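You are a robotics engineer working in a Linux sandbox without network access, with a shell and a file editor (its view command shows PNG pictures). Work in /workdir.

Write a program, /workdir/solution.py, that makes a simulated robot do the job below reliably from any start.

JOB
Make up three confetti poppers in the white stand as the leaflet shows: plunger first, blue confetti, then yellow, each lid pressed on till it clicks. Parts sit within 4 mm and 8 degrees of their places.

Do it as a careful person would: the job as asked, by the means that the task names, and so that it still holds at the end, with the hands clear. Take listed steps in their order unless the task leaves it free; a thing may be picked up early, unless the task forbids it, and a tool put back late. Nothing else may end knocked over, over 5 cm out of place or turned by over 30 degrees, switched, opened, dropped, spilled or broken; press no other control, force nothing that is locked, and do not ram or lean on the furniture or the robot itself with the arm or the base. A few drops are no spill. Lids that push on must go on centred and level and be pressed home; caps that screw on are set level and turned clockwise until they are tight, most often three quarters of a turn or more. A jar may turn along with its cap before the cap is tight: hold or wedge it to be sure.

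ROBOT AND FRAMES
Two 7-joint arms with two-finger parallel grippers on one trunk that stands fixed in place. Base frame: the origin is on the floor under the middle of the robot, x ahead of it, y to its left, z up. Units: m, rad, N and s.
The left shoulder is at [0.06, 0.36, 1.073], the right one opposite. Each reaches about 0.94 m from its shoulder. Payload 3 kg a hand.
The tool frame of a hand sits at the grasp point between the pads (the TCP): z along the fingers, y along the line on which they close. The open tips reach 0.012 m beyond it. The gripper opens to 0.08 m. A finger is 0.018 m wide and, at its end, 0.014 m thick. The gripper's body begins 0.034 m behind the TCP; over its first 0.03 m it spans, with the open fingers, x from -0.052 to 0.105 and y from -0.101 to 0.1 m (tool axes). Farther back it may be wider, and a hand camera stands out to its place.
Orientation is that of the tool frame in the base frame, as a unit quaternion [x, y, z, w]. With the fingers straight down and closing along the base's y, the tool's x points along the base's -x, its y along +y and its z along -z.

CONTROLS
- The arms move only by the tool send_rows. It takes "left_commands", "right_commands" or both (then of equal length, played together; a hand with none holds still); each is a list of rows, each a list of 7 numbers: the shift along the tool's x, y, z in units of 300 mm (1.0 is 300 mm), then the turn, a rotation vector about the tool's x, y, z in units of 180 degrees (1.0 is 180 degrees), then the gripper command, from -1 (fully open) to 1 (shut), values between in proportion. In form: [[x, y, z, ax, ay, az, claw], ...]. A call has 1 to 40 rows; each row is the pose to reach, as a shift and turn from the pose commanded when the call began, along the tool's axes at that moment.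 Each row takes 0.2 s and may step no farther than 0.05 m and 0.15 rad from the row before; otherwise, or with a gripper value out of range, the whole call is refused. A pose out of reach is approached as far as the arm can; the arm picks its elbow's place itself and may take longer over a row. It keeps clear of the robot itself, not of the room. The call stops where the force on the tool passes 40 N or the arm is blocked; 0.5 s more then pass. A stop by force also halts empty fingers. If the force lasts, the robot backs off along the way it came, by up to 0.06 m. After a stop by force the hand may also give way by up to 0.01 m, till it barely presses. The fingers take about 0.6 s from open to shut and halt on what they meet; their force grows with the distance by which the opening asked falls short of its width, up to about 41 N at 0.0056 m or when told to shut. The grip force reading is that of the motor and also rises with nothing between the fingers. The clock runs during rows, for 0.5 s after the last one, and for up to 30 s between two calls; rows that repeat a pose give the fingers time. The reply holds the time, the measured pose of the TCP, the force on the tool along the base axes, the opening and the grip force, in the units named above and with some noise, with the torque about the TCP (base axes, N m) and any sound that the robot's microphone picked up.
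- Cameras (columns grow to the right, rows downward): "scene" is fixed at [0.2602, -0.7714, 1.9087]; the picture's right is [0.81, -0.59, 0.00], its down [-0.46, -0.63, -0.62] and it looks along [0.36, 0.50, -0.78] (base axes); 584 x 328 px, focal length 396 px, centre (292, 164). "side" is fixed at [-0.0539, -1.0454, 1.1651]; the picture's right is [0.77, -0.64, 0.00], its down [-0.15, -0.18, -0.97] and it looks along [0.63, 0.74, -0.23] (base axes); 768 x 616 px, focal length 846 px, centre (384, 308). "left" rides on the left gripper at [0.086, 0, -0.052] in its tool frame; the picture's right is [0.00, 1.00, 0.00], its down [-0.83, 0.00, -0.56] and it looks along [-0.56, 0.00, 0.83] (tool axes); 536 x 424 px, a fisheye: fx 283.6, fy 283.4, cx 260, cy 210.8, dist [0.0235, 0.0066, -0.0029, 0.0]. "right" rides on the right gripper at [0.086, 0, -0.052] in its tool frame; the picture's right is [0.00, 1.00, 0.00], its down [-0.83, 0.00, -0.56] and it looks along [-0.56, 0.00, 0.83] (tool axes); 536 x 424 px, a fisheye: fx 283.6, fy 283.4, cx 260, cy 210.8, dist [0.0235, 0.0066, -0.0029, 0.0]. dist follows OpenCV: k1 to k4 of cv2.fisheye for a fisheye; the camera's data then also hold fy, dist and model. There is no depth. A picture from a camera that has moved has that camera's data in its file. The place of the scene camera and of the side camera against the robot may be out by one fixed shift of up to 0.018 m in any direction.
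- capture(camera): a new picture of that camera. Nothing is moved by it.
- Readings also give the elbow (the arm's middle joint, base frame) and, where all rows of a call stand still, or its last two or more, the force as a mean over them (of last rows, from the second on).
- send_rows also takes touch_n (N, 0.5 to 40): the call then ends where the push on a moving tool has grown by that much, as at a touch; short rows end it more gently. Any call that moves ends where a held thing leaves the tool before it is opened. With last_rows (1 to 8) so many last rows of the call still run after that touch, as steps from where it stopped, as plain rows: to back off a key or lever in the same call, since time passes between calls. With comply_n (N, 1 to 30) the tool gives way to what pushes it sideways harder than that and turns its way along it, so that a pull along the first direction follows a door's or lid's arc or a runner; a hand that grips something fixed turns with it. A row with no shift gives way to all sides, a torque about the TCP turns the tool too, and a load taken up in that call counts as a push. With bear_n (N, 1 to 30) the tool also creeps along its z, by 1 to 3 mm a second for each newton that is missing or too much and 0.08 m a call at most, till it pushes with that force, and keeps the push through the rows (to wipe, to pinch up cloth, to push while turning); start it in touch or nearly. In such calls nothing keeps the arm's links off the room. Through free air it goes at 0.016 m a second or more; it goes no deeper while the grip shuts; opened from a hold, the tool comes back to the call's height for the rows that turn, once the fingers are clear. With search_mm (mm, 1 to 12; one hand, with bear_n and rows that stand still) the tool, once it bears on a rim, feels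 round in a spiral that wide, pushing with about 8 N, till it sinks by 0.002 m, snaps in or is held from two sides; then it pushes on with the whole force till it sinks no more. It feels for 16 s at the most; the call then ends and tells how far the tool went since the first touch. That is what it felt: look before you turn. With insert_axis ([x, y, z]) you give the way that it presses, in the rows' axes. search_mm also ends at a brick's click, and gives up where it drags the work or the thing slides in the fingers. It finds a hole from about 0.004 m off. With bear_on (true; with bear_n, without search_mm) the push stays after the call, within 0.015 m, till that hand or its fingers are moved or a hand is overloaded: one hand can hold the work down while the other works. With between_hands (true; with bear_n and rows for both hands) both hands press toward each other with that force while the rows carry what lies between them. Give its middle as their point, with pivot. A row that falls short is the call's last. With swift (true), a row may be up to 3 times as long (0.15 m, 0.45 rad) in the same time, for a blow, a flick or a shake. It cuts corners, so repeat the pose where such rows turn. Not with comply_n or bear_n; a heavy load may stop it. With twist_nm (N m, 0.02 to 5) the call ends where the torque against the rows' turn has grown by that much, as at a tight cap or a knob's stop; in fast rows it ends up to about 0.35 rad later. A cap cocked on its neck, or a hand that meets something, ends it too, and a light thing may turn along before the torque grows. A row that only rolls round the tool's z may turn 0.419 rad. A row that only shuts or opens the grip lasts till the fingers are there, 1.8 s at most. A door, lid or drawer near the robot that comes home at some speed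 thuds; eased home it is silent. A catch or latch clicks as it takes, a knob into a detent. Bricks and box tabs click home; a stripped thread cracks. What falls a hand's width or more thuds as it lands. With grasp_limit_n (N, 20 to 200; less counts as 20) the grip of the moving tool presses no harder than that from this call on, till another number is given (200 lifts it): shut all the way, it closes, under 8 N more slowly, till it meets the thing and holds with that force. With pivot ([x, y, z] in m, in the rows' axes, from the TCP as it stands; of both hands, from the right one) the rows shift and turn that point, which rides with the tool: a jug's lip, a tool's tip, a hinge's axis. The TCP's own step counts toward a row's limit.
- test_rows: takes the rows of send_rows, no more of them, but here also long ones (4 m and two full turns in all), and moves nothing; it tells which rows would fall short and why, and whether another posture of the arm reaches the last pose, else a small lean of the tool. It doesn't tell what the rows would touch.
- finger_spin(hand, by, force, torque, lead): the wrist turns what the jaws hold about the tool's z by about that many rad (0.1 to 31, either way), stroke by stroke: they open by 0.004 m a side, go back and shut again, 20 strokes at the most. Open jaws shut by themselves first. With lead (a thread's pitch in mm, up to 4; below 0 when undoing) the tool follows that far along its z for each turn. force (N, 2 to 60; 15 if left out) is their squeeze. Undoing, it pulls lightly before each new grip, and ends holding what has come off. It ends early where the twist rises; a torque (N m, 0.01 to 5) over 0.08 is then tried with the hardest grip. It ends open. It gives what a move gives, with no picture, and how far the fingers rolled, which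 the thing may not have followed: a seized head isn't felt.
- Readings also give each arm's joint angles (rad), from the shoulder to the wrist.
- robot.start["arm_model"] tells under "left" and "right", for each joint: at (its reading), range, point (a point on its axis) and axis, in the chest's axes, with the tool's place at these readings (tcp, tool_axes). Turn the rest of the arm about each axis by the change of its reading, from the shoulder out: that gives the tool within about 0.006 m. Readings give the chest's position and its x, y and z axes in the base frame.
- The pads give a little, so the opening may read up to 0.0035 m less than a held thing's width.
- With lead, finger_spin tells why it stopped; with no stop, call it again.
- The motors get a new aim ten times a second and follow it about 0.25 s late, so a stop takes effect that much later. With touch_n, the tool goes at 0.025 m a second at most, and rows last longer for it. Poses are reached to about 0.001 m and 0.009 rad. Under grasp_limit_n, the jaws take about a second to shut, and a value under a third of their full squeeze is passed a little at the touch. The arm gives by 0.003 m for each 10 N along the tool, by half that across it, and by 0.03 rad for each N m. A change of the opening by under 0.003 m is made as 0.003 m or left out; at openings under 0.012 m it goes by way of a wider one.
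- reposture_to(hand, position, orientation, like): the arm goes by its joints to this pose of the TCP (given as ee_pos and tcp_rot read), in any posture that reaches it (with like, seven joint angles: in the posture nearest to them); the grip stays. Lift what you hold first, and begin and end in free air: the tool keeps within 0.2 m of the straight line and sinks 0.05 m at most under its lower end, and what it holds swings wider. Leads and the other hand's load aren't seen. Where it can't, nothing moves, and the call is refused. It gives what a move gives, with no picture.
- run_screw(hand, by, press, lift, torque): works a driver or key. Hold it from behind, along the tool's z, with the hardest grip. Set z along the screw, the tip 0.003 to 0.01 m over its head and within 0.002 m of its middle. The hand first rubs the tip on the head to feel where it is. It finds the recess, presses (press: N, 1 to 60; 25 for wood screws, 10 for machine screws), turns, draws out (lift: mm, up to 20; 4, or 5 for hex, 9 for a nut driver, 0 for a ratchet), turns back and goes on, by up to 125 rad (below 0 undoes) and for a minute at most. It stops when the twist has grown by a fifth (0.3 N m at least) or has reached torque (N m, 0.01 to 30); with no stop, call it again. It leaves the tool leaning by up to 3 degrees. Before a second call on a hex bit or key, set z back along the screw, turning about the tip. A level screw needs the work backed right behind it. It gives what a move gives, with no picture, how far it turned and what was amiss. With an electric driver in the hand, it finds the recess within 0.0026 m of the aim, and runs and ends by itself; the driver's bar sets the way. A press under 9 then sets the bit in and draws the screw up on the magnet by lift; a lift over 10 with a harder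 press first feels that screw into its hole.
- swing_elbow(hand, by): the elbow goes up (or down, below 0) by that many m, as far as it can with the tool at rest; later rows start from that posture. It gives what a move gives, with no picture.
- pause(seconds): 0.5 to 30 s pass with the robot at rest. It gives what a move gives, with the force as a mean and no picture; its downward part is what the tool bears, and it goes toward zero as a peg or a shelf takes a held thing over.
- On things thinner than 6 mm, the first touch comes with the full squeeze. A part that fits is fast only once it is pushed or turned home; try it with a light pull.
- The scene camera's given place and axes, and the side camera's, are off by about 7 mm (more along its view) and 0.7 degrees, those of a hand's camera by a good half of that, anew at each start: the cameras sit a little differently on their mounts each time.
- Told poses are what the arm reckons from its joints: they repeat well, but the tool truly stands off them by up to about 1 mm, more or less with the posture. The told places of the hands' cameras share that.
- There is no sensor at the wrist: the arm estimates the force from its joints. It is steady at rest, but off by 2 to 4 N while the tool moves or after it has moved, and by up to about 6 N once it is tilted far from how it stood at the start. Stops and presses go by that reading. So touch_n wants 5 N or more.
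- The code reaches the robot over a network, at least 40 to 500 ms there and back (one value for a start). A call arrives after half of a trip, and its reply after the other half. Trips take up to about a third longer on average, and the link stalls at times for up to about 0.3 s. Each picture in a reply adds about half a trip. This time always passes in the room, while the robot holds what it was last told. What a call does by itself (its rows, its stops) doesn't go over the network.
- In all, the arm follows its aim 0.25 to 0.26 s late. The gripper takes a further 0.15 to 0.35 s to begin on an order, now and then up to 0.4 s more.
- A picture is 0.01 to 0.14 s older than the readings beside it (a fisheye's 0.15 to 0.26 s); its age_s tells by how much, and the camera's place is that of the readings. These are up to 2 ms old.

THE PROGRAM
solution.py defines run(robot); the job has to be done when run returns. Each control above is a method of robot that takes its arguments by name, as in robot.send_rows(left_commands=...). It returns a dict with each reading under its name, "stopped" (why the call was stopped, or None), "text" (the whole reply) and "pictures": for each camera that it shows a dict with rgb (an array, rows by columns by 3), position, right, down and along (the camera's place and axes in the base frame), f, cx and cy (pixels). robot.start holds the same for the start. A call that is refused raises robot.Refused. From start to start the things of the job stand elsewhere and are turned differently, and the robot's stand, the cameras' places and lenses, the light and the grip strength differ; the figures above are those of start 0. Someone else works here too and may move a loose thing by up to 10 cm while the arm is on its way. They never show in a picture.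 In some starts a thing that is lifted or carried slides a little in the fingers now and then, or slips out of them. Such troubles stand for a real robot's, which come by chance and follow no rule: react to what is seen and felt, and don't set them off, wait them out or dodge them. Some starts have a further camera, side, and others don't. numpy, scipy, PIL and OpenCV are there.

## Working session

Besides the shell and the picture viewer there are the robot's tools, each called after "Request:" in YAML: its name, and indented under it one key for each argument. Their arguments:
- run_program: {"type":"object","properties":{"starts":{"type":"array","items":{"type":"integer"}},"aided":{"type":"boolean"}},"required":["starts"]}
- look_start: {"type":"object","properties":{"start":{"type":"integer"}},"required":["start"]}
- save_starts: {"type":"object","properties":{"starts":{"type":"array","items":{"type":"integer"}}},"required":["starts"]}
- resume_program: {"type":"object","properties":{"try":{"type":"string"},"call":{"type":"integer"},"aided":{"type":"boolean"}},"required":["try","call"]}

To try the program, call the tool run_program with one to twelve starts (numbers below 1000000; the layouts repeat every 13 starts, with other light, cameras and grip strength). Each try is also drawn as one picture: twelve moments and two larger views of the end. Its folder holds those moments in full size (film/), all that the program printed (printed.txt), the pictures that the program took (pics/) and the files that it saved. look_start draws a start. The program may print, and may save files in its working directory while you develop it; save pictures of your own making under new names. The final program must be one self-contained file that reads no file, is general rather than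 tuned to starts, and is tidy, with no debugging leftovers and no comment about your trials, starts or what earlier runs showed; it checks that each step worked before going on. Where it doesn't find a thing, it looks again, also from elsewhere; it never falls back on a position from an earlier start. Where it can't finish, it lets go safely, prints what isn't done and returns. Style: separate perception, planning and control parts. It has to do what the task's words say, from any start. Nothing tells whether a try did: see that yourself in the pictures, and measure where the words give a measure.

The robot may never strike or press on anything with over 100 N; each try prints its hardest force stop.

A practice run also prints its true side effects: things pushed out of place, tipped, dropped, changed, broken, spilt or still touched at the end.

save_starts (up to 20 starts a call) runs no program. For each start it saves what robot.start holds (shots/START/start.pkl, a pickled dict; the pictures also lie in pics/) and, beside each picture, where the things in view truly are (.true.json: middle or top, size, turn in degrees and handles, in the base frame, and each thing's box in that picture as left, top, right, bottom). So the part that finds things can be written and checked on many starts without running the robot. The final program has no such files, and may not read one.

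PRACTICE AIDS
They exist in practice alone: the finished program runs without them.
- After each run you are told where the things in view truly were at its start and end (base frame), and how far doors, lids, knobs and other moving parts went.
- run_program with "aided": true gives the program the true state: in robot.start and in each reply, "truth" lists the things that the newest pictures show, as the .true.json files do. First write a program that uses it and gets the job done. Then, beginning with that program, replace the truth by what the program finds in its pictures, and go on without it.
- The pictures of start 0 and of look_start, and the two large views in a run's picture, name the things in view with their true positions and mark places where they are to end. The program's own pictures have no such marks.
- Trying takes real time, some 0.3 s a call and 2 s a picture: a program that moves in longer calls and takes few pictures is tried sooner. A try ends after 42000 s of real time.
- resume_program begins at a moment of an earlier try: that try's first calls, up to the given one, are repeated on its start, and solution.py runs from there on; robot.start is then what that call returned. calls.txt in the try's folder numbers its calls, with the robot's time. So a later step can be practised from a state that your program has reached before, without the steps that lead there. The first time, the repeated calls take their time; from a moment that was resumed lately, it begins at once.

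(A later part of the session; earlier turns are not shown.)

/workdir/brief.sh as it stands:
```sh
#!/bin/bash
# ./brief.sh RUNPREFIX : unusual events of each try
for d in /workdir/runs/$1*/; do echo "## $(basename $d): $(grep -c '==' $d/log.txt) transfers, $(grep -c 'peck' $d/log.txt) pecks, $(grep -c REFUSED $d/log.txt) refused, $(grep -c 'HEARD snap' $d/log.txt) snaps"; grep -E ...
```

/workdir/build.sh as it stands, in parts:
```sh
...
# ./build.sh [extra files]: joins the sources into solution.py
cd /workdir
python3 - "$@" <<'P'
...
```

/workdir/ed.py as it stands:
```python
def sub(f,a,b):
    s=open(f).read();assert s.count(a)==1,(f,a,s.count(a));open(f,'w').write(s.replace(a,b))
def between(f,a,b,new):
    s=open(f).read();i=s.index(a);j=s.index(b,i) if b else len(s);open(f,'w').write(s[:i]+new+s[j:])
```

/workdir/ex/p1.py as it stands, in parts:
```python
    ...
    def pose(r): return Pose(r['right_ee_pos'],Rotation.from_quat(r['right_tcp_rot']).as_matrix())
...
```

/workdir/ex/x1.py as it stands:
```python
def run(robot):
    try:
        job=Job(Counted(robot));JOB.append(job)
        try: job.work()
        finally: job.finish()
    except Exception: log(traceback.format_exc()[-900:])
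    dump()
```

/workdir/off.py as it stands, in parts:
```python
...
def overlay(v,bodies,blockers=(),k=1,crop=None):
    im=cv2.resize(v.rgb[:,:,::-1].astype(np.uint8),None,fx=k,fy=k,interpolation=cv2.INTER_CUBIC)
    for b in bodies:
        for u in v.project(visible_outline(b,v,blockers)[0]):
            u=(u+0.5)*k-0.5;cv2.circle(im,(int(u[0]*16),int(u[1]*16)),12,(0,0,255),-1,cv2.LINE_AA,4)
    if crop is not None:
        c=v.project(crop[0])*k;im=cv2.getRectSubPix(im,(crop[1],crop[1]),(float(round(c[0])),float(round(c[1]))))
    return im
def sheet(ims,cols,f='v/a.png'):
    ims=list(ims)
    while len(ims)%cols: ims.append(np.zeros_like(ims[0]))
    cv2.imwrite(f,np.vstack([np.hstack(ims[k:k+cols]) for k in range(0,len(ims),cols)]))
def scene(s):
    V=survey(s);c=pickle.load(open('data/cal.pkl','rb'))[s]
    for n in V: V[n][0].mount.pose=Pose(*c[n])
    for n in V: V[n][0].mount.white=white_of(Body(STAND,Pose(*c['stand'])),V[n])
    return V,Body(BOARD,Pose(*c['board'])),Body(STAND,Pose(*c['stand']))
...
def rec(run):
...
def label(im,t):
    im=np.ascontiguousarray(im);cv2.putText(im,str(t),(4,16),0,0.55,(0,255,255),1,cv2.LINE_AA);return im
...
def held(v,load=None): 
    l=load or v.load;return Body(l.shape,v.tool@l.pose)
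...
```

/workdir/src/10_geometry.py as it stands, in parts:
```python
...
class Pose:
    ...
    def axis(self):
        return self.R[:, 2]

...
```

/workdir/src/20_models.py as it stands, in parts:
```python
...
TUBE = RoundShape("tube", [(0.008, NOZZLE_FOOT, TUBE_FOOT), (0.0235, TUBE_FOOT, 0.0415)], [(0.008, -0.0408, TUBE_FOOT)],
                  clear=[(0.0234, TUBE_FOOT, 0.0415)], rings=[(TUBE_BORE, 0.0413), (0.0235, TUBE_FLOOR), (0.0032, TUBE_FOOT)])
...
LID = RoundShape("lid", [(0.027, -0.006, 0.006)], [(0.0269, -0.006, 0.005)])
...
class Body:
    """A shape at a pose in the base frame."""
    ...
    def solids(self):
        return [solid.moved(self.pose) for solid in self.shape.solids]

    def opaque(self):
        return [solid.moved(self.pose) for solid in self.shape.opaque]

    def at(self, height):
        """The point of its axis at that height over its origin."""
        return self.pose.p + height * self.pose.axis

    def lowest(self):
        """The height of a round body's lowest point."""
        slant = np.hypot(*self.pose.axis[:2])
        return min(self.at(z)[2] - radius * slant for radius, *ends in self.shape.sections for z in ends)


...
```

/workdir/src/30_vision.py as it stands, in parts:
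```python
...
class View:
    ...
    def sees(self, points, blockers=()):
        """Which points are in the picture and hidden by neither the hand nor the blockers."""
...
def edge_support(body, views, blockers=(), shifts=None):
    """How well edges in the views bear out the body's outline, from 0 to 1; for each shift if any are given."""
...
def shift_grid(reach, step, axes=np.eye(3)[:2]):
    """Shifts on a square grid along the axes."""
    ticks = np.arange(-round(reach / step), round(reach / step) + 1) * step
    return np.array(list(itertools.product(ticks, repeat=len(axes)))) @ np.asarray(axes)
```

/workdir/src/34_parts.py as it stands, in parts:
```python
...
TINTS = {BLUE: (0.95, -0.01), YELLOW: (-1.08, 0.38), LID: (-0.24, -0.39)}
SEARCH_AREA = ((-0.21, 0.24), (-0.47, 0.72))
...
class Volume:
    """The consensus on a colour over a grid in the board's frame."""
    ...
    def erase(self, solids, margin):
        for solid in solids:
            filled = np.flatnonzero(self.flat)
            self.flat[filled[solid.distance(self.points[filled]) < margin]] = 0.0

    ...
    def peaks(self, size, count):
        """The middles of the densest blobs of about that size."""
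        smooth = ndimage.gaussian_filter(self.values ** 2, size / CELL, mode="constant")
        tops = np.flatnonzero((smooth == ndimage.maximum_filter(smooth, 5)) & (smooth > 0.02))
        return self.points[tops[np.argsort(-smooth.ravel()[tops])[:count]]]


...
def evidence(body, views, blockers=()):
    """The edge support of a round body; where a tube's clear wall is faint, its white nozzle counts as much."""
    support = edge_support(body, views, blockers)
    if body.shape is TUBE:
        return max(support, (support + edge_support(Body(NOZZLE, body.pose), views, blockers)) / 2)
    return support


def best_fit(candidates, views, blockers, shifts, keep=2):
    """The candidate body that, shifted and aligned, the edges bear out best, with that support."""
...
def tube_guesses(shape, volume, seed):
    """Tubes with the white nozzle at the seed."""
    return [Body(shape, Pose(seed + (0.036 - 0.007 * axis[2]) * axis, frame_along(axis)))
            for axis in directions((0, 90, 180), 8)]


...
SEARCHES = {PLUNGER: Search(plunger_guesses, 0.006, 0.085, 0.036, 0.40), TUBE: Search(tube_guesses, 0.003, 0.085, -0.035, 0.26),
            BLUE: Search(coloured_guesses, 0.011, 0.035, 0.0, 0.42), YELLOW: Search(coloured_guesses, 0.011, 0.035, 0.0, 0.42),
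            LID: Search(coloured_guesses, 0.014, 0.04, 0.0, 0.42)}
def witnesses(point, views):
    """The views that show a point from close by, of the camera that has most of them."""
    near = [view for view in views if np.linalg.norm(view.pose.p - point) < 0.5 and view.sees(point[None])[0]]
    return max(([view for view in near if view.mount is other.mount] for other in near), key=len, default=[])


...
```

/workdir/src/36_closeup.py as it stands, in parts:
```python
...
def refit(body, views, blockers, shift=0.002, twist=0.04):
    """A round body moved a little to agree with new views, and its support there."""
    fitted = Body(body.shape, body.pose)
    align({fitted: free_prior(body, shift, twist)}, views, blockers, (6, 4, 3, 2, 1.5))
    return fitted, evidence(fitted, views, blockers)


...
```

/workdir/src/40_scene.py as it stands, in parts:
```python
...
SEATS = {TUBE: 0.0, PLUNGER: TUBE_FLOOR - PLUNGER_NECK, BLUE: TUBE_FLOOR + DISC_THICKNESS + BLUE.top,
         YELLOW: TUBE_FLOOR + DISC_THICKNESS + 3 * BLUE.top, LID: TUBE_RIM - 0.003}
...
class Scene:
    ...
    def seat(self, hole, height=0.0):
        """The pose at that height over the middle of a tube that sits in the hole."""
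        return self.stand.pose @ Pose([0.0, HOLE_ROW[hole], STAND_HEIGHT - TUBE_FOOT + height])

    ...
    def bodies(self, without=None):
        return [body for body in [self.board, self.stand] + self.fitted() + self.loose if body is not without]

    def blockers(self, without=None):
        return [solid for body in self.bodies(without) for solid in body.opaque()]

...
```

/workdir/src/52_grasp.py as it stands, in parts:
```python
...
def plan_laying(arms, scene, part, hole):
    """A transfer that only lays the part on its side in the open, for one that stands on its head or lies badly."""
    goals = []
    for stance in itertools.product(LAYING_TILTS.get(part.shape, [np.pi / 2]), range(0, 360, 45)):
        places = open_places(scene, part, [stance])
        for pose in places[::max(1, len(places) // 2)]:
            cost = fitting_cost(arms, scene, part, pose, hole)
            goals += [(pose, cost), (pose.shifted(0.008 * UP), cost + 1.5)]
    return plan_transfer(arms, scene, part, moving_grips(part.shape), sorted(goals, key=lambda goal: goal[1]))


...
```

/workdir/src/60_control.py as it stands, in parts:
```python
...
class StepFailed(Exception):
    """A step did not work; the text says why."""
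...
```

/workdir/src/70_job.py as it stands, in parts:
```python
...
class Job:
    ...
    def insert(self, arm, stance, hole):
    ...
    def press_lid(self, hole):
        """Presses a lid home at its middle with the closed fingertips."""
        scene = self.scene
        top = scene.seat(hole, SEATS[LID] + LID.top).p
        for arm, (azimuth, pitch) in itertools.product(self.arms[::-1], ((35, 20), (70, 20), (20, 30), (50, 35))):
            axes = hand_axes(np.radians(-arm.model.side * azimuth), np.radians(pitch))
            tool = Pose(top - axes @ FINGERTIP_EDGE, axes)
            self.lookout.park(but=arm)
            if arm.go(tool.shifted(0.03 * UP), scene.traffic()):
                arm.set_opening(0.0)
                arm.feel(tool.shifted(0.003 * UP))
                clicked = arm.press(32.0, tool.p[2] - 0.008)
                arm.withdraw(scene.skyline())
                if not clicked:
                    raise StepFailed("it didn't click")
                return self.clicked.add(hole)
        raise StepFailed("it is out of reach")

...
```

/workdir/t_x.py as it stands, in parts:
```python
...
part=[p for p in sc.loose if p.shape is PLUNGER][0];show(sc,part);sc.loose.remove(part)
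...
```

```bash
cd /workdir && export OMP_NUM_THREADS=1 && cat > /tmp/e.py <<'E'
import sys;sys.path.insert(0,'/workdir')
from ed import *
f='src/52_grasp.py'
sub(f,'''    goals = []
    for stance in itertools.product(LAYING''','''    if part.shape in TINTS and part.pose.axis[2] > 0.9:
        return None
    goals = []
    for stance in itertools.product(LAYING''')
f='src/70_job.py'
sub(f,'''        """Presses a lid home at its middle with the closed fingertips."""''','''        """Presses a lid home at its middle with the closed fingertips; one that won't click counts as loose again."""''')
sub(f,'''                if not clicked:
                    raise StepFailed("it didn't click")''','''                if not clicked:
                    scene.loose.append(Body(scene.poppers[hole].pop(), scene.seat(hole, SEATS[LID])))
                    raise StepFailed("it didn't click")''')
E
python3 /tmp/e.py && ./build.sh ex/dev.py ex/x1.py && cat t_x.py | head -30; grep -h "press" runs/013_start27/log.txt | head -14; for d in runs/01[23]*; do awk '/== lid/{n=0} /press/{n++;f=$4} /HEARD snap/{printf "%d:%s ",n,f}' $d/log.txt; done; echo
```

```text
from off import *
R,sc,arms=state('012_start23',80)
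def show(sc,part):
    t0=time.time();p,t,f=plan_step(arms,sc,[part],2);print(part.shape.name,desc(t),f,t and (sc.board.pose.local(t.place.part.pose.p).round(3),round(np.degrees(np.arccos(t.place.part.pose.axis[2])))),round(time.time()-t0,1));return t,f
part=[p for p in sc.loose if p.shape is PLUNGER][0];show(sc,part);sc.loose.remove(part)
for S,xy in ((PLUNGER,(-0.1,0.2)),(PLUNGER,(0.03,0.3)),(PLUNGER,(0.1,0.5)),(TUBE,(-0.1,0.2)),(LID,(-0.1,0.0)),(LID,(0.0,-0.36)),(LID,(0.1,-0.36))):
    P=Pose([*xy,0],turn(np.pi,1));part=Body(S,sc.board.pose@P.shifted(-Body(S,P).lowest()*UP));sc.loose.append(part)
    for _ in range(3):
        t,f=show(sc,part)
        if f or not t or S is PLUNGER: break
        part.pose=t.place.part.pose;part.pose=part.pose.shifted((sc.board.pose.p[2]-part.lowest())*UP)
    sc.loose.remove(part)
 97/589     press 2.06 2.50 0.0522
 97/590     press 1.96 6.20 0.0522
 97/591     press 1.56 7.60 0.0522
 97/592     press 1.56 10.30 0.0522
 98/606     press 8.78 0.40 0.0000
 98/607     press 8.58 3.10 0.0000
 98/608     press 8.48 5.50 0.0000
 98/609     press 8.38 9.90 0.0000
 98/610     press 8.28 12.50 0.0000
 98/611     press 7.28 13.90 0.0000
103/650     press 3.57 4.40 0.0522
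103/651     press 3.77 6.60 0.0522
103/652     press 3.67 10.30 0.0522
104/664     press 8.66 1.20 0.0000
9:18.80 3:8.70 3:7.90 3:7.80 8:13.40 7:10.90 8:15.90 8:14.60 7:9.80 10:18.70 9:19.40 9:16.00 8:11.60 7:10.70 8:13.60 9:14.80 4:8.90 9:12.50 8:13.90 8:11.30 8:12.30 10:18.60 9:16.20 8:14.60 7:12.50 8:12.20 8:15.40 8:13.90 10:17.70 8:15.10 8:14.80 9:18.50 9:16.10 9:16.00 7:13.80 7:11.20 10:16.70 10:17.90 10:19.10 7:13.30 
```

```bash
cd /workdir && cp solution.py v/sol_014.py
```

```text
(no output)
```

Request:
run_program:
  starts: [37,38,39,40,41,42,43,44,45,46]

```text
start 37: the program ran to its end; ended at 1172 s after 780 calls; force stops 0; side effects: none; picture: runs/014_start37/film.png
truly, at the start (base frame, m): popper tube middle [0.631, 0.47, 0.781], turned -4.0 degrees; popper plunger middle [0.832, 0.474, 0.756], turned -42.0 degrees; blue confetti stack middle [0.85, -0.18, 0.762], turned -90.0 degrees; yellow confetti stack middle [0.85, -0.265, 0.762], turned -90.0 degrees; popper tube middle [0.726, 0.462, 0.781], turned 16.0 degrees; popper plunger middle [0.734, 0.252, 0.761], turned -11.0 degrees; blue confetti stack middle [0.778, -0.393, 0.762], turned -165.0 degrees; yellow confetti stack middle [0.765, -0.18, 0.762], turned -90.0 degrees; popper tube middle [0.613, 0.154, 0.79], turned -144.0 degrees; popper plunger middle [0.594, 0.24, 0.756], turned -67.0 degrees; blue confetti stack middle [0.765, -0.265, 0.762], turned -90.0 degrees; yellow confetti stack middle [0.858, -0.393, 0.762], turned -116.0 degrees; popper lid middle [0.675, -0.18, 0.755], turned -90.0 degrees; popper lid middle [0.675, -0.265, 0.755], turned -90.0 degrees; popper lid middle [0.675, -0.35, 0.755], turned -90.0 degrees; popper kit board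 middle [0.75, 0.02, 0.764], turned -90.0 degrees
truly, at the end (base frame, m): popper tube middle [0.8, -0.065, 0.859], turned -15.0 degrees; popper plunger middle [0.801, 0.021, 0.805], turned 157.0 degrees; blue confetti stack middle [0.8, -0.064, 0.858], turned -130.0 degrees; yellow confetti stack middle [0.799, 0.02, 0.884], turned -50.0 degrees; popper tube middle [0.801, 0.105, 0.859], turned -84.0 degrees; popper plunger middle [0.801, 0.104, 0.805], turned -21.0 degrees; blue confetti stack middle [0.8, 0.105, 0.858], turned -145.0 degrees; yellow confetti stack middle [0.8, 0.106, 0.884], turned -81.0 degrees; popper tube middle [0.801, 0.021, 0.859], turned -173.0 degrees; popper plunger middle [0.8, -0.065, 0.805], turned 29.0 degrees; blue confetti stack middle [0.8, 0.02, 0.858], turned -70.0 degrees; yellow confetti stack middle [0.799, -0.065, 0.884], turned -87.0 degrees; popper lid middle [0.8, -0.065, 0.897], turned -65.0 degrees; popper lid middle [0.801, 0.021, 0.897], turned -138.0 degrees; popper lid middle [0.801, 0.105, 0.897], turned -135.0 degrees
plunger for popper 2: it is no longer where it was seen; looking again
Popper 1 is made up and its lid has clicked.
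Popper 2 is made up and its lid has clicked.
Popper 3 is made up and its lid has clicked.

start 38: the program ran to its end; ended at 1443 s after 831 calls; force stops 0; side effects: none; picture: runs/014_start38/film.png
truly, at the start (base frame, m): popper tube middle [0.756, 0.331, 0.772], turned 97.0 degrees; popper plunger middle [0.629, 0.38, 0.761], turned 113.0 degrees; blue confetti stack middle [0.85, -0.23, 0.762], turned -90.0 degrees; yellow confetti stack middle [0.85, -0.315, 0.762], turned -90.0 degrees; popper tube middle [0.845, 0.255, 0.793], turned -90.0 degrees; popper plunger middle [0.748, 0.232, 0.761], turned -155.0 degrees; blue confetti stack middle [0.765, -0.4, 0.762], turned -90.0 degrees; yellow confetti stack middle [0.765, -0.23, 0.762], turned -90.0 degrees; popper tube middle [0.653, -0.034, 0.79], turned -11.0 degrees; popper plunger middle [0.632, 0.172, 0.761], turned 157.0 degrees; blue confetti stack middle [0.765, -0.315, 0.762], turned -90.0 degrees; yellow confetti stack middle [0.822, -0.452, 0.762], turned -13.0 degrees; popper lid middle [0.675, -0.23, 0.755], turned -90.0 degrees; popper lid middle [0.675, -0.315, 0.755], turned -90.0 degrees; popper lid middle [0.675, -0.4, 0.755], turned -90.0 degrees; popper kit board middle [0.75, -0.03, 0.764], turned -90.0 degrees
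truly, at the end (base frame, m): popper tube middle [0.801, 0.055, 0.859], turned -64.0 degrees; popper plunger middle [0.801, -0.115, 0.805], turned -168.0 degrees; blue confetti stack middle [0.802, -0.116, 0.858], turned -129.0 degrees; yellow confetti stack middle [0.8, -0.114, 0.884], turned -60.0 degrees; popper tube middle [0.801, -0.03, 0.859], turned 170.0 degrees; popper plunger middle [0.801, 0.054, 0.805], turned 24.0 degrees; blue confetti stack middle [0.802, 0.056, 0.858], turned 1.0 degrees; yellow confetti stack middle [0.802, 0.056, 0.884], turned -69.0 degrees; popper tube middle [0.801, -0.115, 0.859], turned -19.0 degrees; popper plunger middle [0.802, -0.029, 0.805], turned 106.0 degrees; blue confetti stack middle [0.801, -0.031, 0.858], turned -10.0 degrees; yellow confetti stack middle [0.801, -0.031, 0.884], turned 7.0 degrees; popper lid middle [0.801, -0.115, 0.897], turned -59.0 degrees; popper lid middle [0.801, -0.03, 0.897], turned -136.0 degrees; popper lid middle [0.801, 0.055, 0.897], turned -139.0 degrees
Popper 1 is made up and its lid has clicked.
Popper 2 is made up and its lid has clicked.
Popper 3 is made up and its lid has clicked.

start 39: the simulator could not run this start; take another

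start 40: the program ran to its end; ended at 1555 s after 950 calls; force stops 0; side effects: none; picture: runs/014_start40/film.png
truly, at the start (base frame, m): popper tube middle [0.759, 0.28, 0.79], turned -174.0 degrees; popper plunger middle [0.772, 0.471, 0.752], turned 121.0 degrees; blue confetti stack middle [0.85, -0.18, 0.762], turned -90.0 degrees; yellow confetti stack middle [0.85, -0.265, 0.762], turned -90.0 degrees; popper tube middle [0.626, 0.321, 0.79], turned -163.0 degrees; popper plunger middle [0.669, 0.425, 0.761], turned -79.0 degrees; blue confetti stack middle [0.777, -0.377, 0.762], turned -39.0 degrees; yellow confetti stack middle [0.765, -0.18, 0.762], turned -90.0 degrees; popper tube middle [0.638, 0.066, 0.79], turned -58.0 degrees; popper plunger middle [0.585, 0.217, 0.756], turned 145.0 degrees; blue confetti stack middle [0.765, -0.265, 0.762], turned -90.0 degrees; yellow confetti stack middle [0.85, -0.35, 0.762], turned -90.0 degrees; popper lid middle [0.675, -0.18, 0.755], turned -90.0 degrees; popper lid middle [0.675, -0.265, 0.755], turned -90.0 degrees; popper lid middle [0.593, -0.399, 0.752], turned 51.0 degrees; popper kit board middle [0.75, 0.02, 0.764], turned -90.0 degrees
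truly, at the end (base frame, m): popper tube middle [0.802, 0.106, 0.859], turned 56.0 degrees; popper plunger middle [0.801, 0.106, 0.805], turned 66.0 degrees; blue confetti stack middle [0.802, 0.019, 0.858], turned -140.0 degrees; yellow confetti stack middle [0.8, 0.02, 0.884], turned -30.0 degrees; popper tube middle [0.801, 0.02, 0.859], turned 138.0 degrees; popper plunger middle [0.801, -0.064, 0.805], turned 65.0 degrees; blue confetti stack middle [0.803, 0.107, 0.858], turned -38.0 degrees; yellow confetti stack middle [0.803, 0.106, 0.884], turned -70.0 degrees; popper tube middle [0.801, -0.064, 0.859], turned -89.0 degrees; popper plunger middle [0.801, 0.022, 0.805], turned 96.0 degrees; blue confetti stack middle [0.803, -0.064, 0.858], turned -166.0 degrees; yellow confetti stack middle [0.803, -0.064, 0.884], turned -59.0 degrees; popper lid middle [0.801, -0.064, 0.897], turned -49.0 degrees; popper lid middle [0.801, 0.02, 0.897], turned -146.0 degrees; popper lid middle [0.802, 0.106, 0.897], turned -168.0 degrees
tube for popper 3: it is no longer where it was seen; looking again
plunger for popper 2: it doesn't sit in its place; looking again
blue confetti for popper 2: it left the fingers; looking again
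Popper 1 is made up and its lid has clicked.
Popper 2 is made up and its lid has clicked.
Popper 3 is made up and its lid has clicked.

start 41: the program ran to its end; ended at 1522 s after 963 calls; force stops 0; side effects: none; picture: runs/014_start41/film.png
truly, at the start (base frame, m): popper tube middle [0.788, 0.393, 0.79], turned 51.0 degrees; popper plunger middle [0.818, 0.531, 0.752], turned 155.0 degrees; blue confetti stack middle [0.812, -0.409, 0.762], turned 31.0 degrees; yellow confetti stack middle [0.85, -0.265, 0.762], turned -90.0 degrees; popper tube middle [0.628, 0.466, 0.781], turned 44.0 degrees; popper plunger middle [0.628, 0.319, 0.761], turned -158.0 degrees; blue confetti stack middle [0.726, -0.417, 0.76], turned -134.0 degrees; yellow confetti stack middle [0.765, -0.18, 0.762], turned -90.0 degrees; popper tube middle [0.624, 0.224, 0.79], turned 122.0 degrees; popper plunger middle [0.781, 0.239, 0.769], turned -76.0 degrees; blue confetti stack middle [0.765, -0.265, 0.762], turned -90.0 degrees; yellow confetti stack middle [0.886, -0.417, 0.76], turned -104.0 degrees; popper lid middle [0.675, -0.18, 0.755], turned -90.0 degrees; popper lid middle [0.675, -0.265, 0.755], turned -90.0 degrees; popper lid middle [0.642, -0.391, 0.755], turned 15.0 degrees; popper kit board middle [0.75, 0.02, 0.764], turned -90.0 degrees
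truly, at the end (base frame, m): popper tube middle [0.801, 0.106, 0.859], turned -30.0 degrees; popper plunger middle [0.8, 0.02, 0.804], turned 76.0 degrees; blue confetti stack middle [0.801, -0.065, 0.858], turned 73.0 degrees; yellow confetti stack middle [0.801, 0.02, 0.884], turned -55.0 degrees; popper tube middle [0.801, -0.064, 0.859], turned 43.0 degrees; popper plunger middle [0.802, -0.064, 0.805], turned 87.0 degrees; blue confetti stack middle [0.802, 0.105, 0.858], turned -50.0 degrees; yellow confetti stack middle [0.801, 0.107, 0.884], turned -69.0 degrees; popper tube middle [0.8, 0.02, 0.859], turned 88.0 degrees; popper plunger middle [0.801, 0.106, 0.805], turned 51.0 degrees; blue confetti stack middle [0.8, 0.021, 0.858], turned 0.0 degrees; yellow confetti stack middle [0.802, -0.066, 0.884], turned -41.0 degrees; popper lid middle [0.801, -0.064, 0.897], turned -47.0 degrees; popper lid middle [0.8, 0.02, 0.897], turned -136.0 degrees; popper lid middle [0.801, 0.106, 0.897], turned 118.0 degrees
tube for popper 2: it left the fingers; looking again
plunger for popper 1: it doesn't sit in its place; looking again
Popper 1 is made up and its lid has clicked.
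Popper 2 is made up and its lid has clicked.
Popper 3 is made up and its lid has clicked.

start 42: the program ran to its end; ended at 2123 s after 1157 calls; force stops 0; side effects: none; picture: runs/014_start42/film.png
truly, at the start (base frame, m): popper tube middle [0.844, 0.531, 0.763], turned -8.0 degrees; popper plunger middle [0.674, 0.423, 0.761], turned -53.0 degrees; blue confetti stack middle [0.85, -0.18, 0.762], turned -90.0 degrees; yellow confetti stack middle [0.85, -0.265, 0.762], turned -90.0 degrees; popper tube middle [0.643, 0.321, 0.79], turned 137.0 degrees; popper plunger middle [0.732, 0.311, 0.761], turned 24.0 degrees; blue confetti stack middle [0.75, -0.406, 0.762], turned -57.0 degrees; yellow confetti stack middle [0.765, -0.18, 0.762], turned -90.0 degrees; popper tube middle [0.693, -0.06, 0.79], turned -153.0 degrees; popper plunger middle [0.648, 0.225, 0.761], turned 10.0 degrees; blue confetti stack middle [0.765, -0.265, 0.762], turned -90.0 degrees; yellow confetti stack middle [0.85, -0.35, 0.762], turned -90.0 degrees; popper lid middle [0.675, -0.18, 0.755], turned -90.0 degrees; popper lid middle [0.675, -0.265, 0.755], turned -90.0 degrees; popper lid middle [0.643, -0.385, 0.755], turned -119.0 degrees
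truly, at the end (base frame, m): popper tube middle [0.801, 0.106, 0.859], turned -76.0 degrees; popper plunger middle [0.799, 0.021, 0.805], turned 28.0 degrees; blue confetti stack middle [0.802, -0.066, 0.858], turned -129.0 degrees; yellow confetti stack middle [0.801, 0.02, 0.884], turned -12.0 degrees; popper tube middle [0.801, -0.065, 0.859], turned 105.0 degrees; popper plunger middle [0.801, 0.106, 0.805], turned 73.0 degrees; blue confetti stack middle [0.8, 0.107, 0.858], turned 33.0 degrees; yellow confetti stack middle [0.803, 0.107, 0.884], turned -70.0 degrees; popper tube middle [0.8, 0.021, 0.859], turned -145.0 degrees; popper plunger middle [0.801, -0.065, 0.805], turned 161.0 degrees; blue confetti stack middle [0.801, 0.021, 0.858], turned -70.0 degrees; yellow confetti stack middle [0.802, -0.064, 0.884], turned -60.0 degrees; popper lid middle [0.801, -0.065, 0.897], turned -47.0 degrees; popper lid middle [0.8, 0.021, 0.897], turned -136.0 degrees; popper lid middle [0.801, 0.106, 0.897], turned -17.0 degrees
tube for popper 1: it is no longer where it was seen; looking again
tube for popper 2: the stand is no longer where it was seen; looking again
tube for popper 2: something is in the way of the left hand; looking again
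tube for popper 2: none is to be seen; looking again
Popper 1 is made up and its lid has clicked.
Popper 2 is made up and its lid has clicked.
Popper 3 is made up and its lid has clicked.

start 43: the program ran to its end; ended at 1271 s after 771 calls; force stops 0; side effects: none; picture: runs/014_start43/film.png
truly, at the start (base frame, m): popper tube middle [0.756, 0.287, 0.772], turned -82.0 degrees; popper plunger middle [0.698, 0.422, 0.761], turned -101.0 degrees; blue confetti stack middle [0.85, -0.18, 0.762], turned -90.0 degrees; yellow confetti stack middle [0.85, -0.265, 0.762], turned -90.0 degrees; popper tube middle [0.77, 0.419, 0.79], turned 97.0 degrees; popper plunger middle [0.622, 0.366, 0.761], turned 130.0 degrees; blue confetti stack middle [0.74, -0.376, 0.762], turned -7.0 degrees; yellow confetti stack middle [0.765, -0.18, 0.762], turned -90.0 degrees; popper tube middle [0.619, 0.076, 0.79], turned 34.0 degrees; popper plunger middle [0.606, 0.281, 0.756], turned -100.0 degrees; blue confetti stack middle [0.765, -0.265, 0.762], turned -90.0 degrees; yellow confetti stack middle [0.877, -0.385, 0.762], turned 9.0 degrees; popper lid middle [0.675, -0.18, 0.755], turned -90.0 degrees; popper lid middle [0.811, -0.377, 0.755], turned 5.0 degrees; popper lid middle [0.675, -0.35, 0.755], turned -90.0 degrees; popper kit board middle [0.75, 0.02, 0.764], turned -90.0 degrees
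truly, at the end (base frame, m): popper tube middle [0.801, 0.105, 0.859], turned 106.0 degrees; popper plunger middle [0.801, 0.104, 0.805], turned 52.0 degrees; blue confetti stack middle [0.802, -0.065, 0.858], turned -130.0 degrees; yellow confetti stack middle [0.801, 0.02, 0.884], turned -50.0 degrees; popper tube middle [0.801, 0.021, 0.859], turned 77.0 degrees; popper plunger middle [0.802, 0.021, 0.805], turned 71.0 degrees; blue confetti stack middle [0.801, 0.021, 0.858], turned 42.0 degrees; yellow confetti stack middle [0.801, 0.106, 0.884], turned -70.0 degrees; popper tube middle [0.802, -0.064, 0.859], turned -6.0 degrees; popper plunger middle [0.801, -0.064, 0.805], turned 81.0 degrees; blue confetti stack middle [0.8, 0.106, 0.858], turned -99.0 degrees; yellow confetti stack middle [0.803, -0.065, 0.884], turned 39.0 degrees; popper lid middle [0.801, 0.021, 0.897], turned -59.0 degrees; popper lid middle [0.802, -0.064, 0.897], turned 36.0 degrees; popper lid middle [0.801, 0.105, 0.897], turned -13.0 degrees
Popper 1 is made up and its lid has clicked.
Popper 2 is made up and its lid has clicked.
Popper 3 is made up and its lid has clicked.

start 44: the program did not end by itself; ended at 106 s after 85 calls; force stops 0; side effects: none; picture: runs/014_start44/film.png
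truly, at the start (base frame, m): popper tube middle [0.765, 0.546, 0.763], turned 172.0 degrees; popper plunger middle [0.627, 0.405, 0.761], turned 111.0 degrees; blue confetti stack middle [0.85, -0.18, 0.762], turned -90.0 degrees; yellow confetti stack middle [0.85, -0.265, 0.762], turned -90.0 degrees; popper tube middle [0.845, 0.305, 0.793], turned -90.0 degrees; popper plunger middle [0.72, 0.371, 0.761], turned 169.0 degrees; blue confetti stack middle [0.785, -0.4, 0.762], turned 106.0 degrees; yellow confetti stack middle [0.765, -0.18, 0.762], turned -90.0 degrees; popper tube middle [0.641, 0.147, 0.79], turned 160.0 degrees; popper plunger middle [0.767, 0.265, 0.761], turned -37.0 degrees; blue confetti stack middle [0.765, -0.265, 0.762], turned -90.0 degrees; yellow confetti stack middle [0.606, -0.382, 0.762], turned -91.0 degrees; popper lid middle [0.675, -0.18, 0.755], turned -90.0 degrees; popper lid middle [0.675, -0.265, 0.755], turned -90.0 degrees; popper lid middle [0.675, -0.35, 0.755], turned -90.0 degrees
truly, at the end (base frame, m): popper tube middle [0.765, 0.546, 0.763], turned 172.0 degrees; popper plunger middle [0.627, 0.405, 0.761], turned 111.0 degrees; blue confetti stack middle [0.85, -0.18, 0.762], turned -90.0 degrees; yellow confetti stack middle [0.85, -0.265, 0.762], turned -90.0 degrees; popper tube middle [0.845, 0.305, 0.793], turned -90.0 degrees; popper plunger middle [0.72, 0.371, 0.761], turned 169.0 degrees; blue confetti stack middle [0.785, -0.4, 0.762], turned 106.0 degrees; yellow confetti stack middle [0.765, -0.18, 0.762], turned -90.0 degrees; popper tube middle [0.641, 0.147, 0.79], turned 160.0 degrees; popper plunger middle [0.767, 0.265, 0.761], turned -37.0 degrees; blue confetti stack middle [0.765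, -0.265, 0.762], turned -90.0 degrees; yellow confetti stack middle [0.606, -0.382, 0.762], turned -91.0 degrees; popper lid middle [0.675, -0.18, 0.755], turned -90.0 degrees; popper lid middle [0.675, -0.265, 0.755], turned -90.0 degrees; popper lid middle [0.675, -0.35, 0.755], turned -90.0 degrees; popper stand middle [0.8, 0.02, 0.79], turned -90.0 degrees

start 45: the program ran to its end; ended at 1490 s after 799 calls; force stops 0; side effects: none; picture: runs/014_start45/film.png
truly, at the start (base frame, m): popper tube middle [0.794, 0.46, 0.79], turned 46.0 degrees; popper plunger middle [0.673, 0.552, 0.752], turned 59.0 degrees; blue confetti stack middle [0.605, -0.335, 0.762], turned 134.0 degrees; yellow confetti stack middle [0.908, -0.359, 0.762], turned 135.0 degrees; popper tube middle [0.626, 0.435, 0.79], turned 128.0 degrees; popper plunger middle [0.72, 0.335, 0.761], turned 16.0 degrees; blue confetti stack middle [0.737, -0.357, 0.762], turned -167.0 degrees; yellow confetti stack middle [0.765, -0.13, 0.762], turned -90.0 degrees; popper tube middle [0.702, 0.188, 0.79], turned 144.0 degrees; popper plunger middle [0.602, 0.277, 0.757], turned 127.0 degrees; blue confetti stack middle [0.765, -0.215, 0.762], turned -90.0 degrees; yellow confetti stack middle [0.821, -0.32, 0.762], turned 6.0 degrees; popper lid middle [0.675, -0.13, 0.755], turned -90.0 degrees; popper lid middle [0.675, -0.215, 0.755], turned -90.0 degrees; popper lid middle [0.675, -0.3, 0.755], turned -90.0 degrees; popper kit board middle [0.75, 0.07, 0.764], turned -90.0 degrees
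truly, at the end (base frame, m): popper tube middle [0.802, 0.156, 0.859], turned -35.0 degrees; popper plunger middle [0.802, -0.015, 0.805], turned 53.0 degrees; blue confetti stack middle [0.802, 0.157, 0.858], turned 142.0 degrees; yellow confetti stack middle [0.801, -0.013, 0.884], turned 176.0 degrees; popper tube middle [0.802, -0.014, 0.859], turned 119.0 degrees; popper plunger middle [0.802, 0.155, 0.805], turned 66.0 degrees; blue confetti stack middle [0.803, 0.071, 0.858], turned -128.0 degrees; yellow confetti stack middle [0.801, 0.072, 0.884], turned -81.0 degrees; popper tube middle [0.801, 0.071, 0.859], turned 54.0 degrees; popper plunger middle [0.801, 0.071, 0.804], turned 133.0 degrees; blue confetti stack middle [0.802, -0.013, 0.858], turned -87.0 degrees; yellow confetti stack middle [0.8, 0.156, 0.884], turned 87.0 degrees; popper lid middle [0.802, 0.156, 0.897], turned 9.0 degrees; popper lid middle [0.802, -0.014, 0.897], turned -77.0 degrees; popper lid middle [0.801, 0.071, 0.897], turned -136.0 degrees
Popper 1 is made up and its lid has clicked.
Popper 2 is made up and its lid has clicked.
Popper 3 is made up and its lid has clicked.

start 46: the program ran to its end; ended at 1155 s after 838 calls; force stops 0; side effects: none; picture: runs/014_start46/film.png
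truly, at the start (base frame, m): popper tube middle [0.849, 0.508, 0.781], turned -77.0 degrees; popper plunger middle [0.809, 0.393, 0.768], turned -23.0 degrees; blue confetti stack middle [0.85, -0.13, 0.762], turned -90.0 degrees; yellow confetti stack middle [0.908, -0.357, 0.762], turned -171.0 degrees; popper tube middle [0.783, 0.469, 0.79], turned -2.0 degrees; popper plunger middle [0.663, 0.345, 0.779], turned 66.0 degrees; blue confetti stack middle [0.765, -0.3, 0.762], turned -90.0 degrees; yellow confetti stack middle [0.798, -0.357, 0.762], turned -27.0 degrees; popper tube middle [0.764, 0.254, 0.79], turned -175.0 degrees; popper plunger middle [0.663, 0.283, 0.779], turned 84.0 degrees; blue confetti stack middle [0.765, -0.215, 0.762], turned -90.0 degrees; yellow confetti stack middle [0.85, -0.3, 0.762], turned -90.0 degrees; popper lid middle [0.675, -0.13, 0.755], turned -90.0 degrees; popper lid middle [0.675, -0.215, 0.755], turned -90.0 degrees; popper lid middle [0.662, -0.332, 0.755], turned -26.0 degrees; popper kit board middle [0.75, 0.07, 0.764], turned -90.0 degrees
truly, at the end (base frame, m): popper tube middle [0.801, 0.155, 0.859], turned -179.0 degrees; popper plunger middle [0.8, 0.156, 0.805], turned 23.0 degrees; blue confetti stack middle [0.802, -0.016, 0.858], turned -128.0 degrees; yellow confetti stack middle [0.801, -0.014, 0.884], turned -127.0 degrees; popper tube middle [0.801, -0.015, 0.859], turned -52.0 degrees; popper plunger middle [0.801, 0.071, 0.805], turned 87.0 degrees; blue confetti stack middle [0.801, 0.156, 0.858], turned -19.0 degrees; yellow confetti stack middle [0.802, 0.155, 0.884], turned -16.0 degrees; popper tube middle [0.801, 0.071, 0.859], turned -165.0 degrees; popper plunger middle [0.8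, -0.015, 0.805], turned 78.0 degrees; blue confetti stack middle [0.801, 0.069, 0.858], turned -103.0 degrees; yellow confetti stack middle [0.801, 0.07, 0.884], turned -29.0 degrees; popper lid middle [0.801, 0.155, 0.897], turned 6.0 degrees; popper lid middle [0.801, -0.015, 0.897], turned -78.0 degrees; popper lid middle [0.801, 0.071, 0.897], turned -45.0 degrees
blue confetti for popper 3: it is no longer where it was seen; looking again
Popper 1 is made up and its lid has clicked.
Popper 2 is made up and its lid has clicked.
Popper 3 is made up and its lid has clicked.
```

```bash
cd /workdir; ls -la runs/014_start44 | head; cat runs/014_start44/printed.txt | tail -5; tail -3 runs/014_start44/calls.txt | cut -c1-200; for s in 37 38 45; do sed -n '85,87p' runs/014_start$s/calls.txt | cut -c1-100; done; ./brief.sh 014_start42 | cut -c1-120; ls runs | tail -12 | tr '\n' ' '; free -m; df -h /workdir | tail -1
```

```text
total 1748
drwxr-xr-x  4 agent agent    4096 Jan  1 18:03 .
drwxr-xr-x 55 agent agent    4096 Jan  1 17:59 ..
-rw-r--r--  1 agent agent    1682 Jan  1  1970 calls.txt
drwxr-xr-x  2 agent agent    4096 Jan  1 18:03 film
-rw-r--r--  1 agent agent 1671281 Jan  1  1970 film.png
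drwxr-xr-x  2 agent agent    4096 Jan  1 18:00 pics
-rw-r--r--  1 agent agent       0 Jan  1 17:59 printed.txt
-rw-r--r--  1 agent agent   92566 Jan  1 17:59 solution.py
83 105.1 s reposture_to
84 106.1 s pause
85 106.2 s capture
85 108.8 s capture
86 111.7 s reposture_to
87 114.1 s reposture_to
85 124.1 s capture
86 125.9 s send_rows
87 128.4 s reposture_to
85 139.4 s reposture_to
86 142.0 s reposture_to
87 143.3 s send_rows
## 014_start42: 22 transfers, 15 pecks, 1 refused, 3 snaps
20/84 tube 0 r p-30:
   22/94 FAILED it is no longer where it was seen
   33/141 found tube ['[-103.4 -31.3 23.6]91', '[93.3 510.7 13.4]90']
39/183 tube 1 l p-75:
   43/223 FAILED the stand is no longer where it was seen
   54/267 found tube []
   54/267 found tube []
63/320 tube 1 l p-30:
   65/332 FAILED something is in the way of the left hand
   76/378 found tube []
   76/378 found tube []
   82/401 FAILED none is to be seen
   93/445 found tube ['[-100.7 -32.5 23.6]91', '[-102.1 34.8 24.1]90']
181/1096 lid 0 r p20:
   187/1157 END [5, 5, 5] {0, 1, 2}
013_start35 013_start36 014_start37 014_start38 014_start39 014_start40 014_start41 014_start42 014_start43 014_start44 014_start45 014_start46                total        used        free      shared  buff/cache   available
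Mem:            3984         292        3775          13          81        3692
Swap:              0           0           0
/dev/vda        252G  5.3G   76G   7% /
```

```bash
cd /workdir && export OMP_NUM_THREADS=1 && cat > t_y.py <<'E'
from off import *
R=rec('014_start42')
T=[t for t in R[94].scene.loose if t.shape is TUBE]
for a,b in ((44,55),(66,77),(83,94)):
    views=[R[k] for k in range(a,b)];sc=R[b-1].scene;sc.loose=[t for t in sc.loose if t.shape is not TUBE]
    bl=sc.blockers();S=SEARCHES[TUBE];vol=Volume(TUBE,views,sc.board,bl,SEARCH_AREA,S.top);vol.erase([s for o in sc.bodies()[1:] for s in o.solids()],0.004)
    P=vol.peaks(S.size,60)
    for t in T[:1] if a==44 else T:
        near=witnesses(t.at(-.035),views);f,s=refit(t,near,bl);d=np.linalg.norm(P-t.at(-0.035),axis=1);seed=P[d.argmin()]
        n=witnesses(seed,views);c=[g for g in tube_guesses(TUBE,vol,seed) if g.lowest()>sc.board.pose.p[2]-.025]
        s2,g=best_fit(c,n,bl,shift_grid(0.005,0.0025,np.eye(3)))
        print(a,len(near),near[0].arm,f'ev {s:.2f} wall {edge_support(f,near,bl):.2f}',[f'{evidence(f,[v],bl):.2f}{v.arm[0]}' for v in views if v.sees(t.pose.p[None])[0] and np.linalg.norm(v.pose.p-t.pose.p)<.5],'seed',d.argmin(),((seed-t.at(-.035))*1e3).round(),f'fit {s2:.2f}',((g.pose.p-t.pose.p)*1e3).round(),g.pose.axis.round(2))
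v=R[42];ims=[label(overlay(v,[v.scene.stand],held(v).opaque()),42),label(overlay(R[65],[T[0],T[1]]),65)];sheet(ims,2)
E
python3 t_y.py
```

```text
44 4 right ev 0.26 wall 0.24 ['0.38l', '0.38l', '0.29r', '0.24r', '0.18r', '0.27r'] seed 6 [-5.  1.  2.] fit 0.26 [-2.  1. -0.] [ 0.92 -0.39 -0.01]
66 4 right ev 0.25 wall 0.23 ['0.35l', '0.25l', '0.29l', '0.35r', '0.24r', '0.18r', '0.14r'] seed 6 [-1.  1.  2.] fit 0.25 [ 0.  0. -0.] [ 0.91 -0.41  0.  ]
66 3 left ev 0.30 wall 0.15 ['0.33l', '0.16l', '0.27l', '0.20r', '0.30r'] seed 1 [ 1. -1.  6.] fit 0.30 [68. -6. -2.] [ 0.98 -0.16 -0.07]
83 3 left ev 0.41 wall 0.35 ['0.40l', '0.36l', '0.31l', '0.33r', '0.12r'] seed 0 [-1.  1.  2.] fit 0.41 [0. 0. 0.] [ 0.92 -0.39 -0.01]
83 5 left ev 0.33 wall 0.22 ['0.31l', '0.28l', '0.20l', '0.31l', '0.27l', '0.17r', '0.29r'] seed 5 [1. 3. 2.] fit 0.33 [-0.  0.  0.] [-1.  0.  0.]
```

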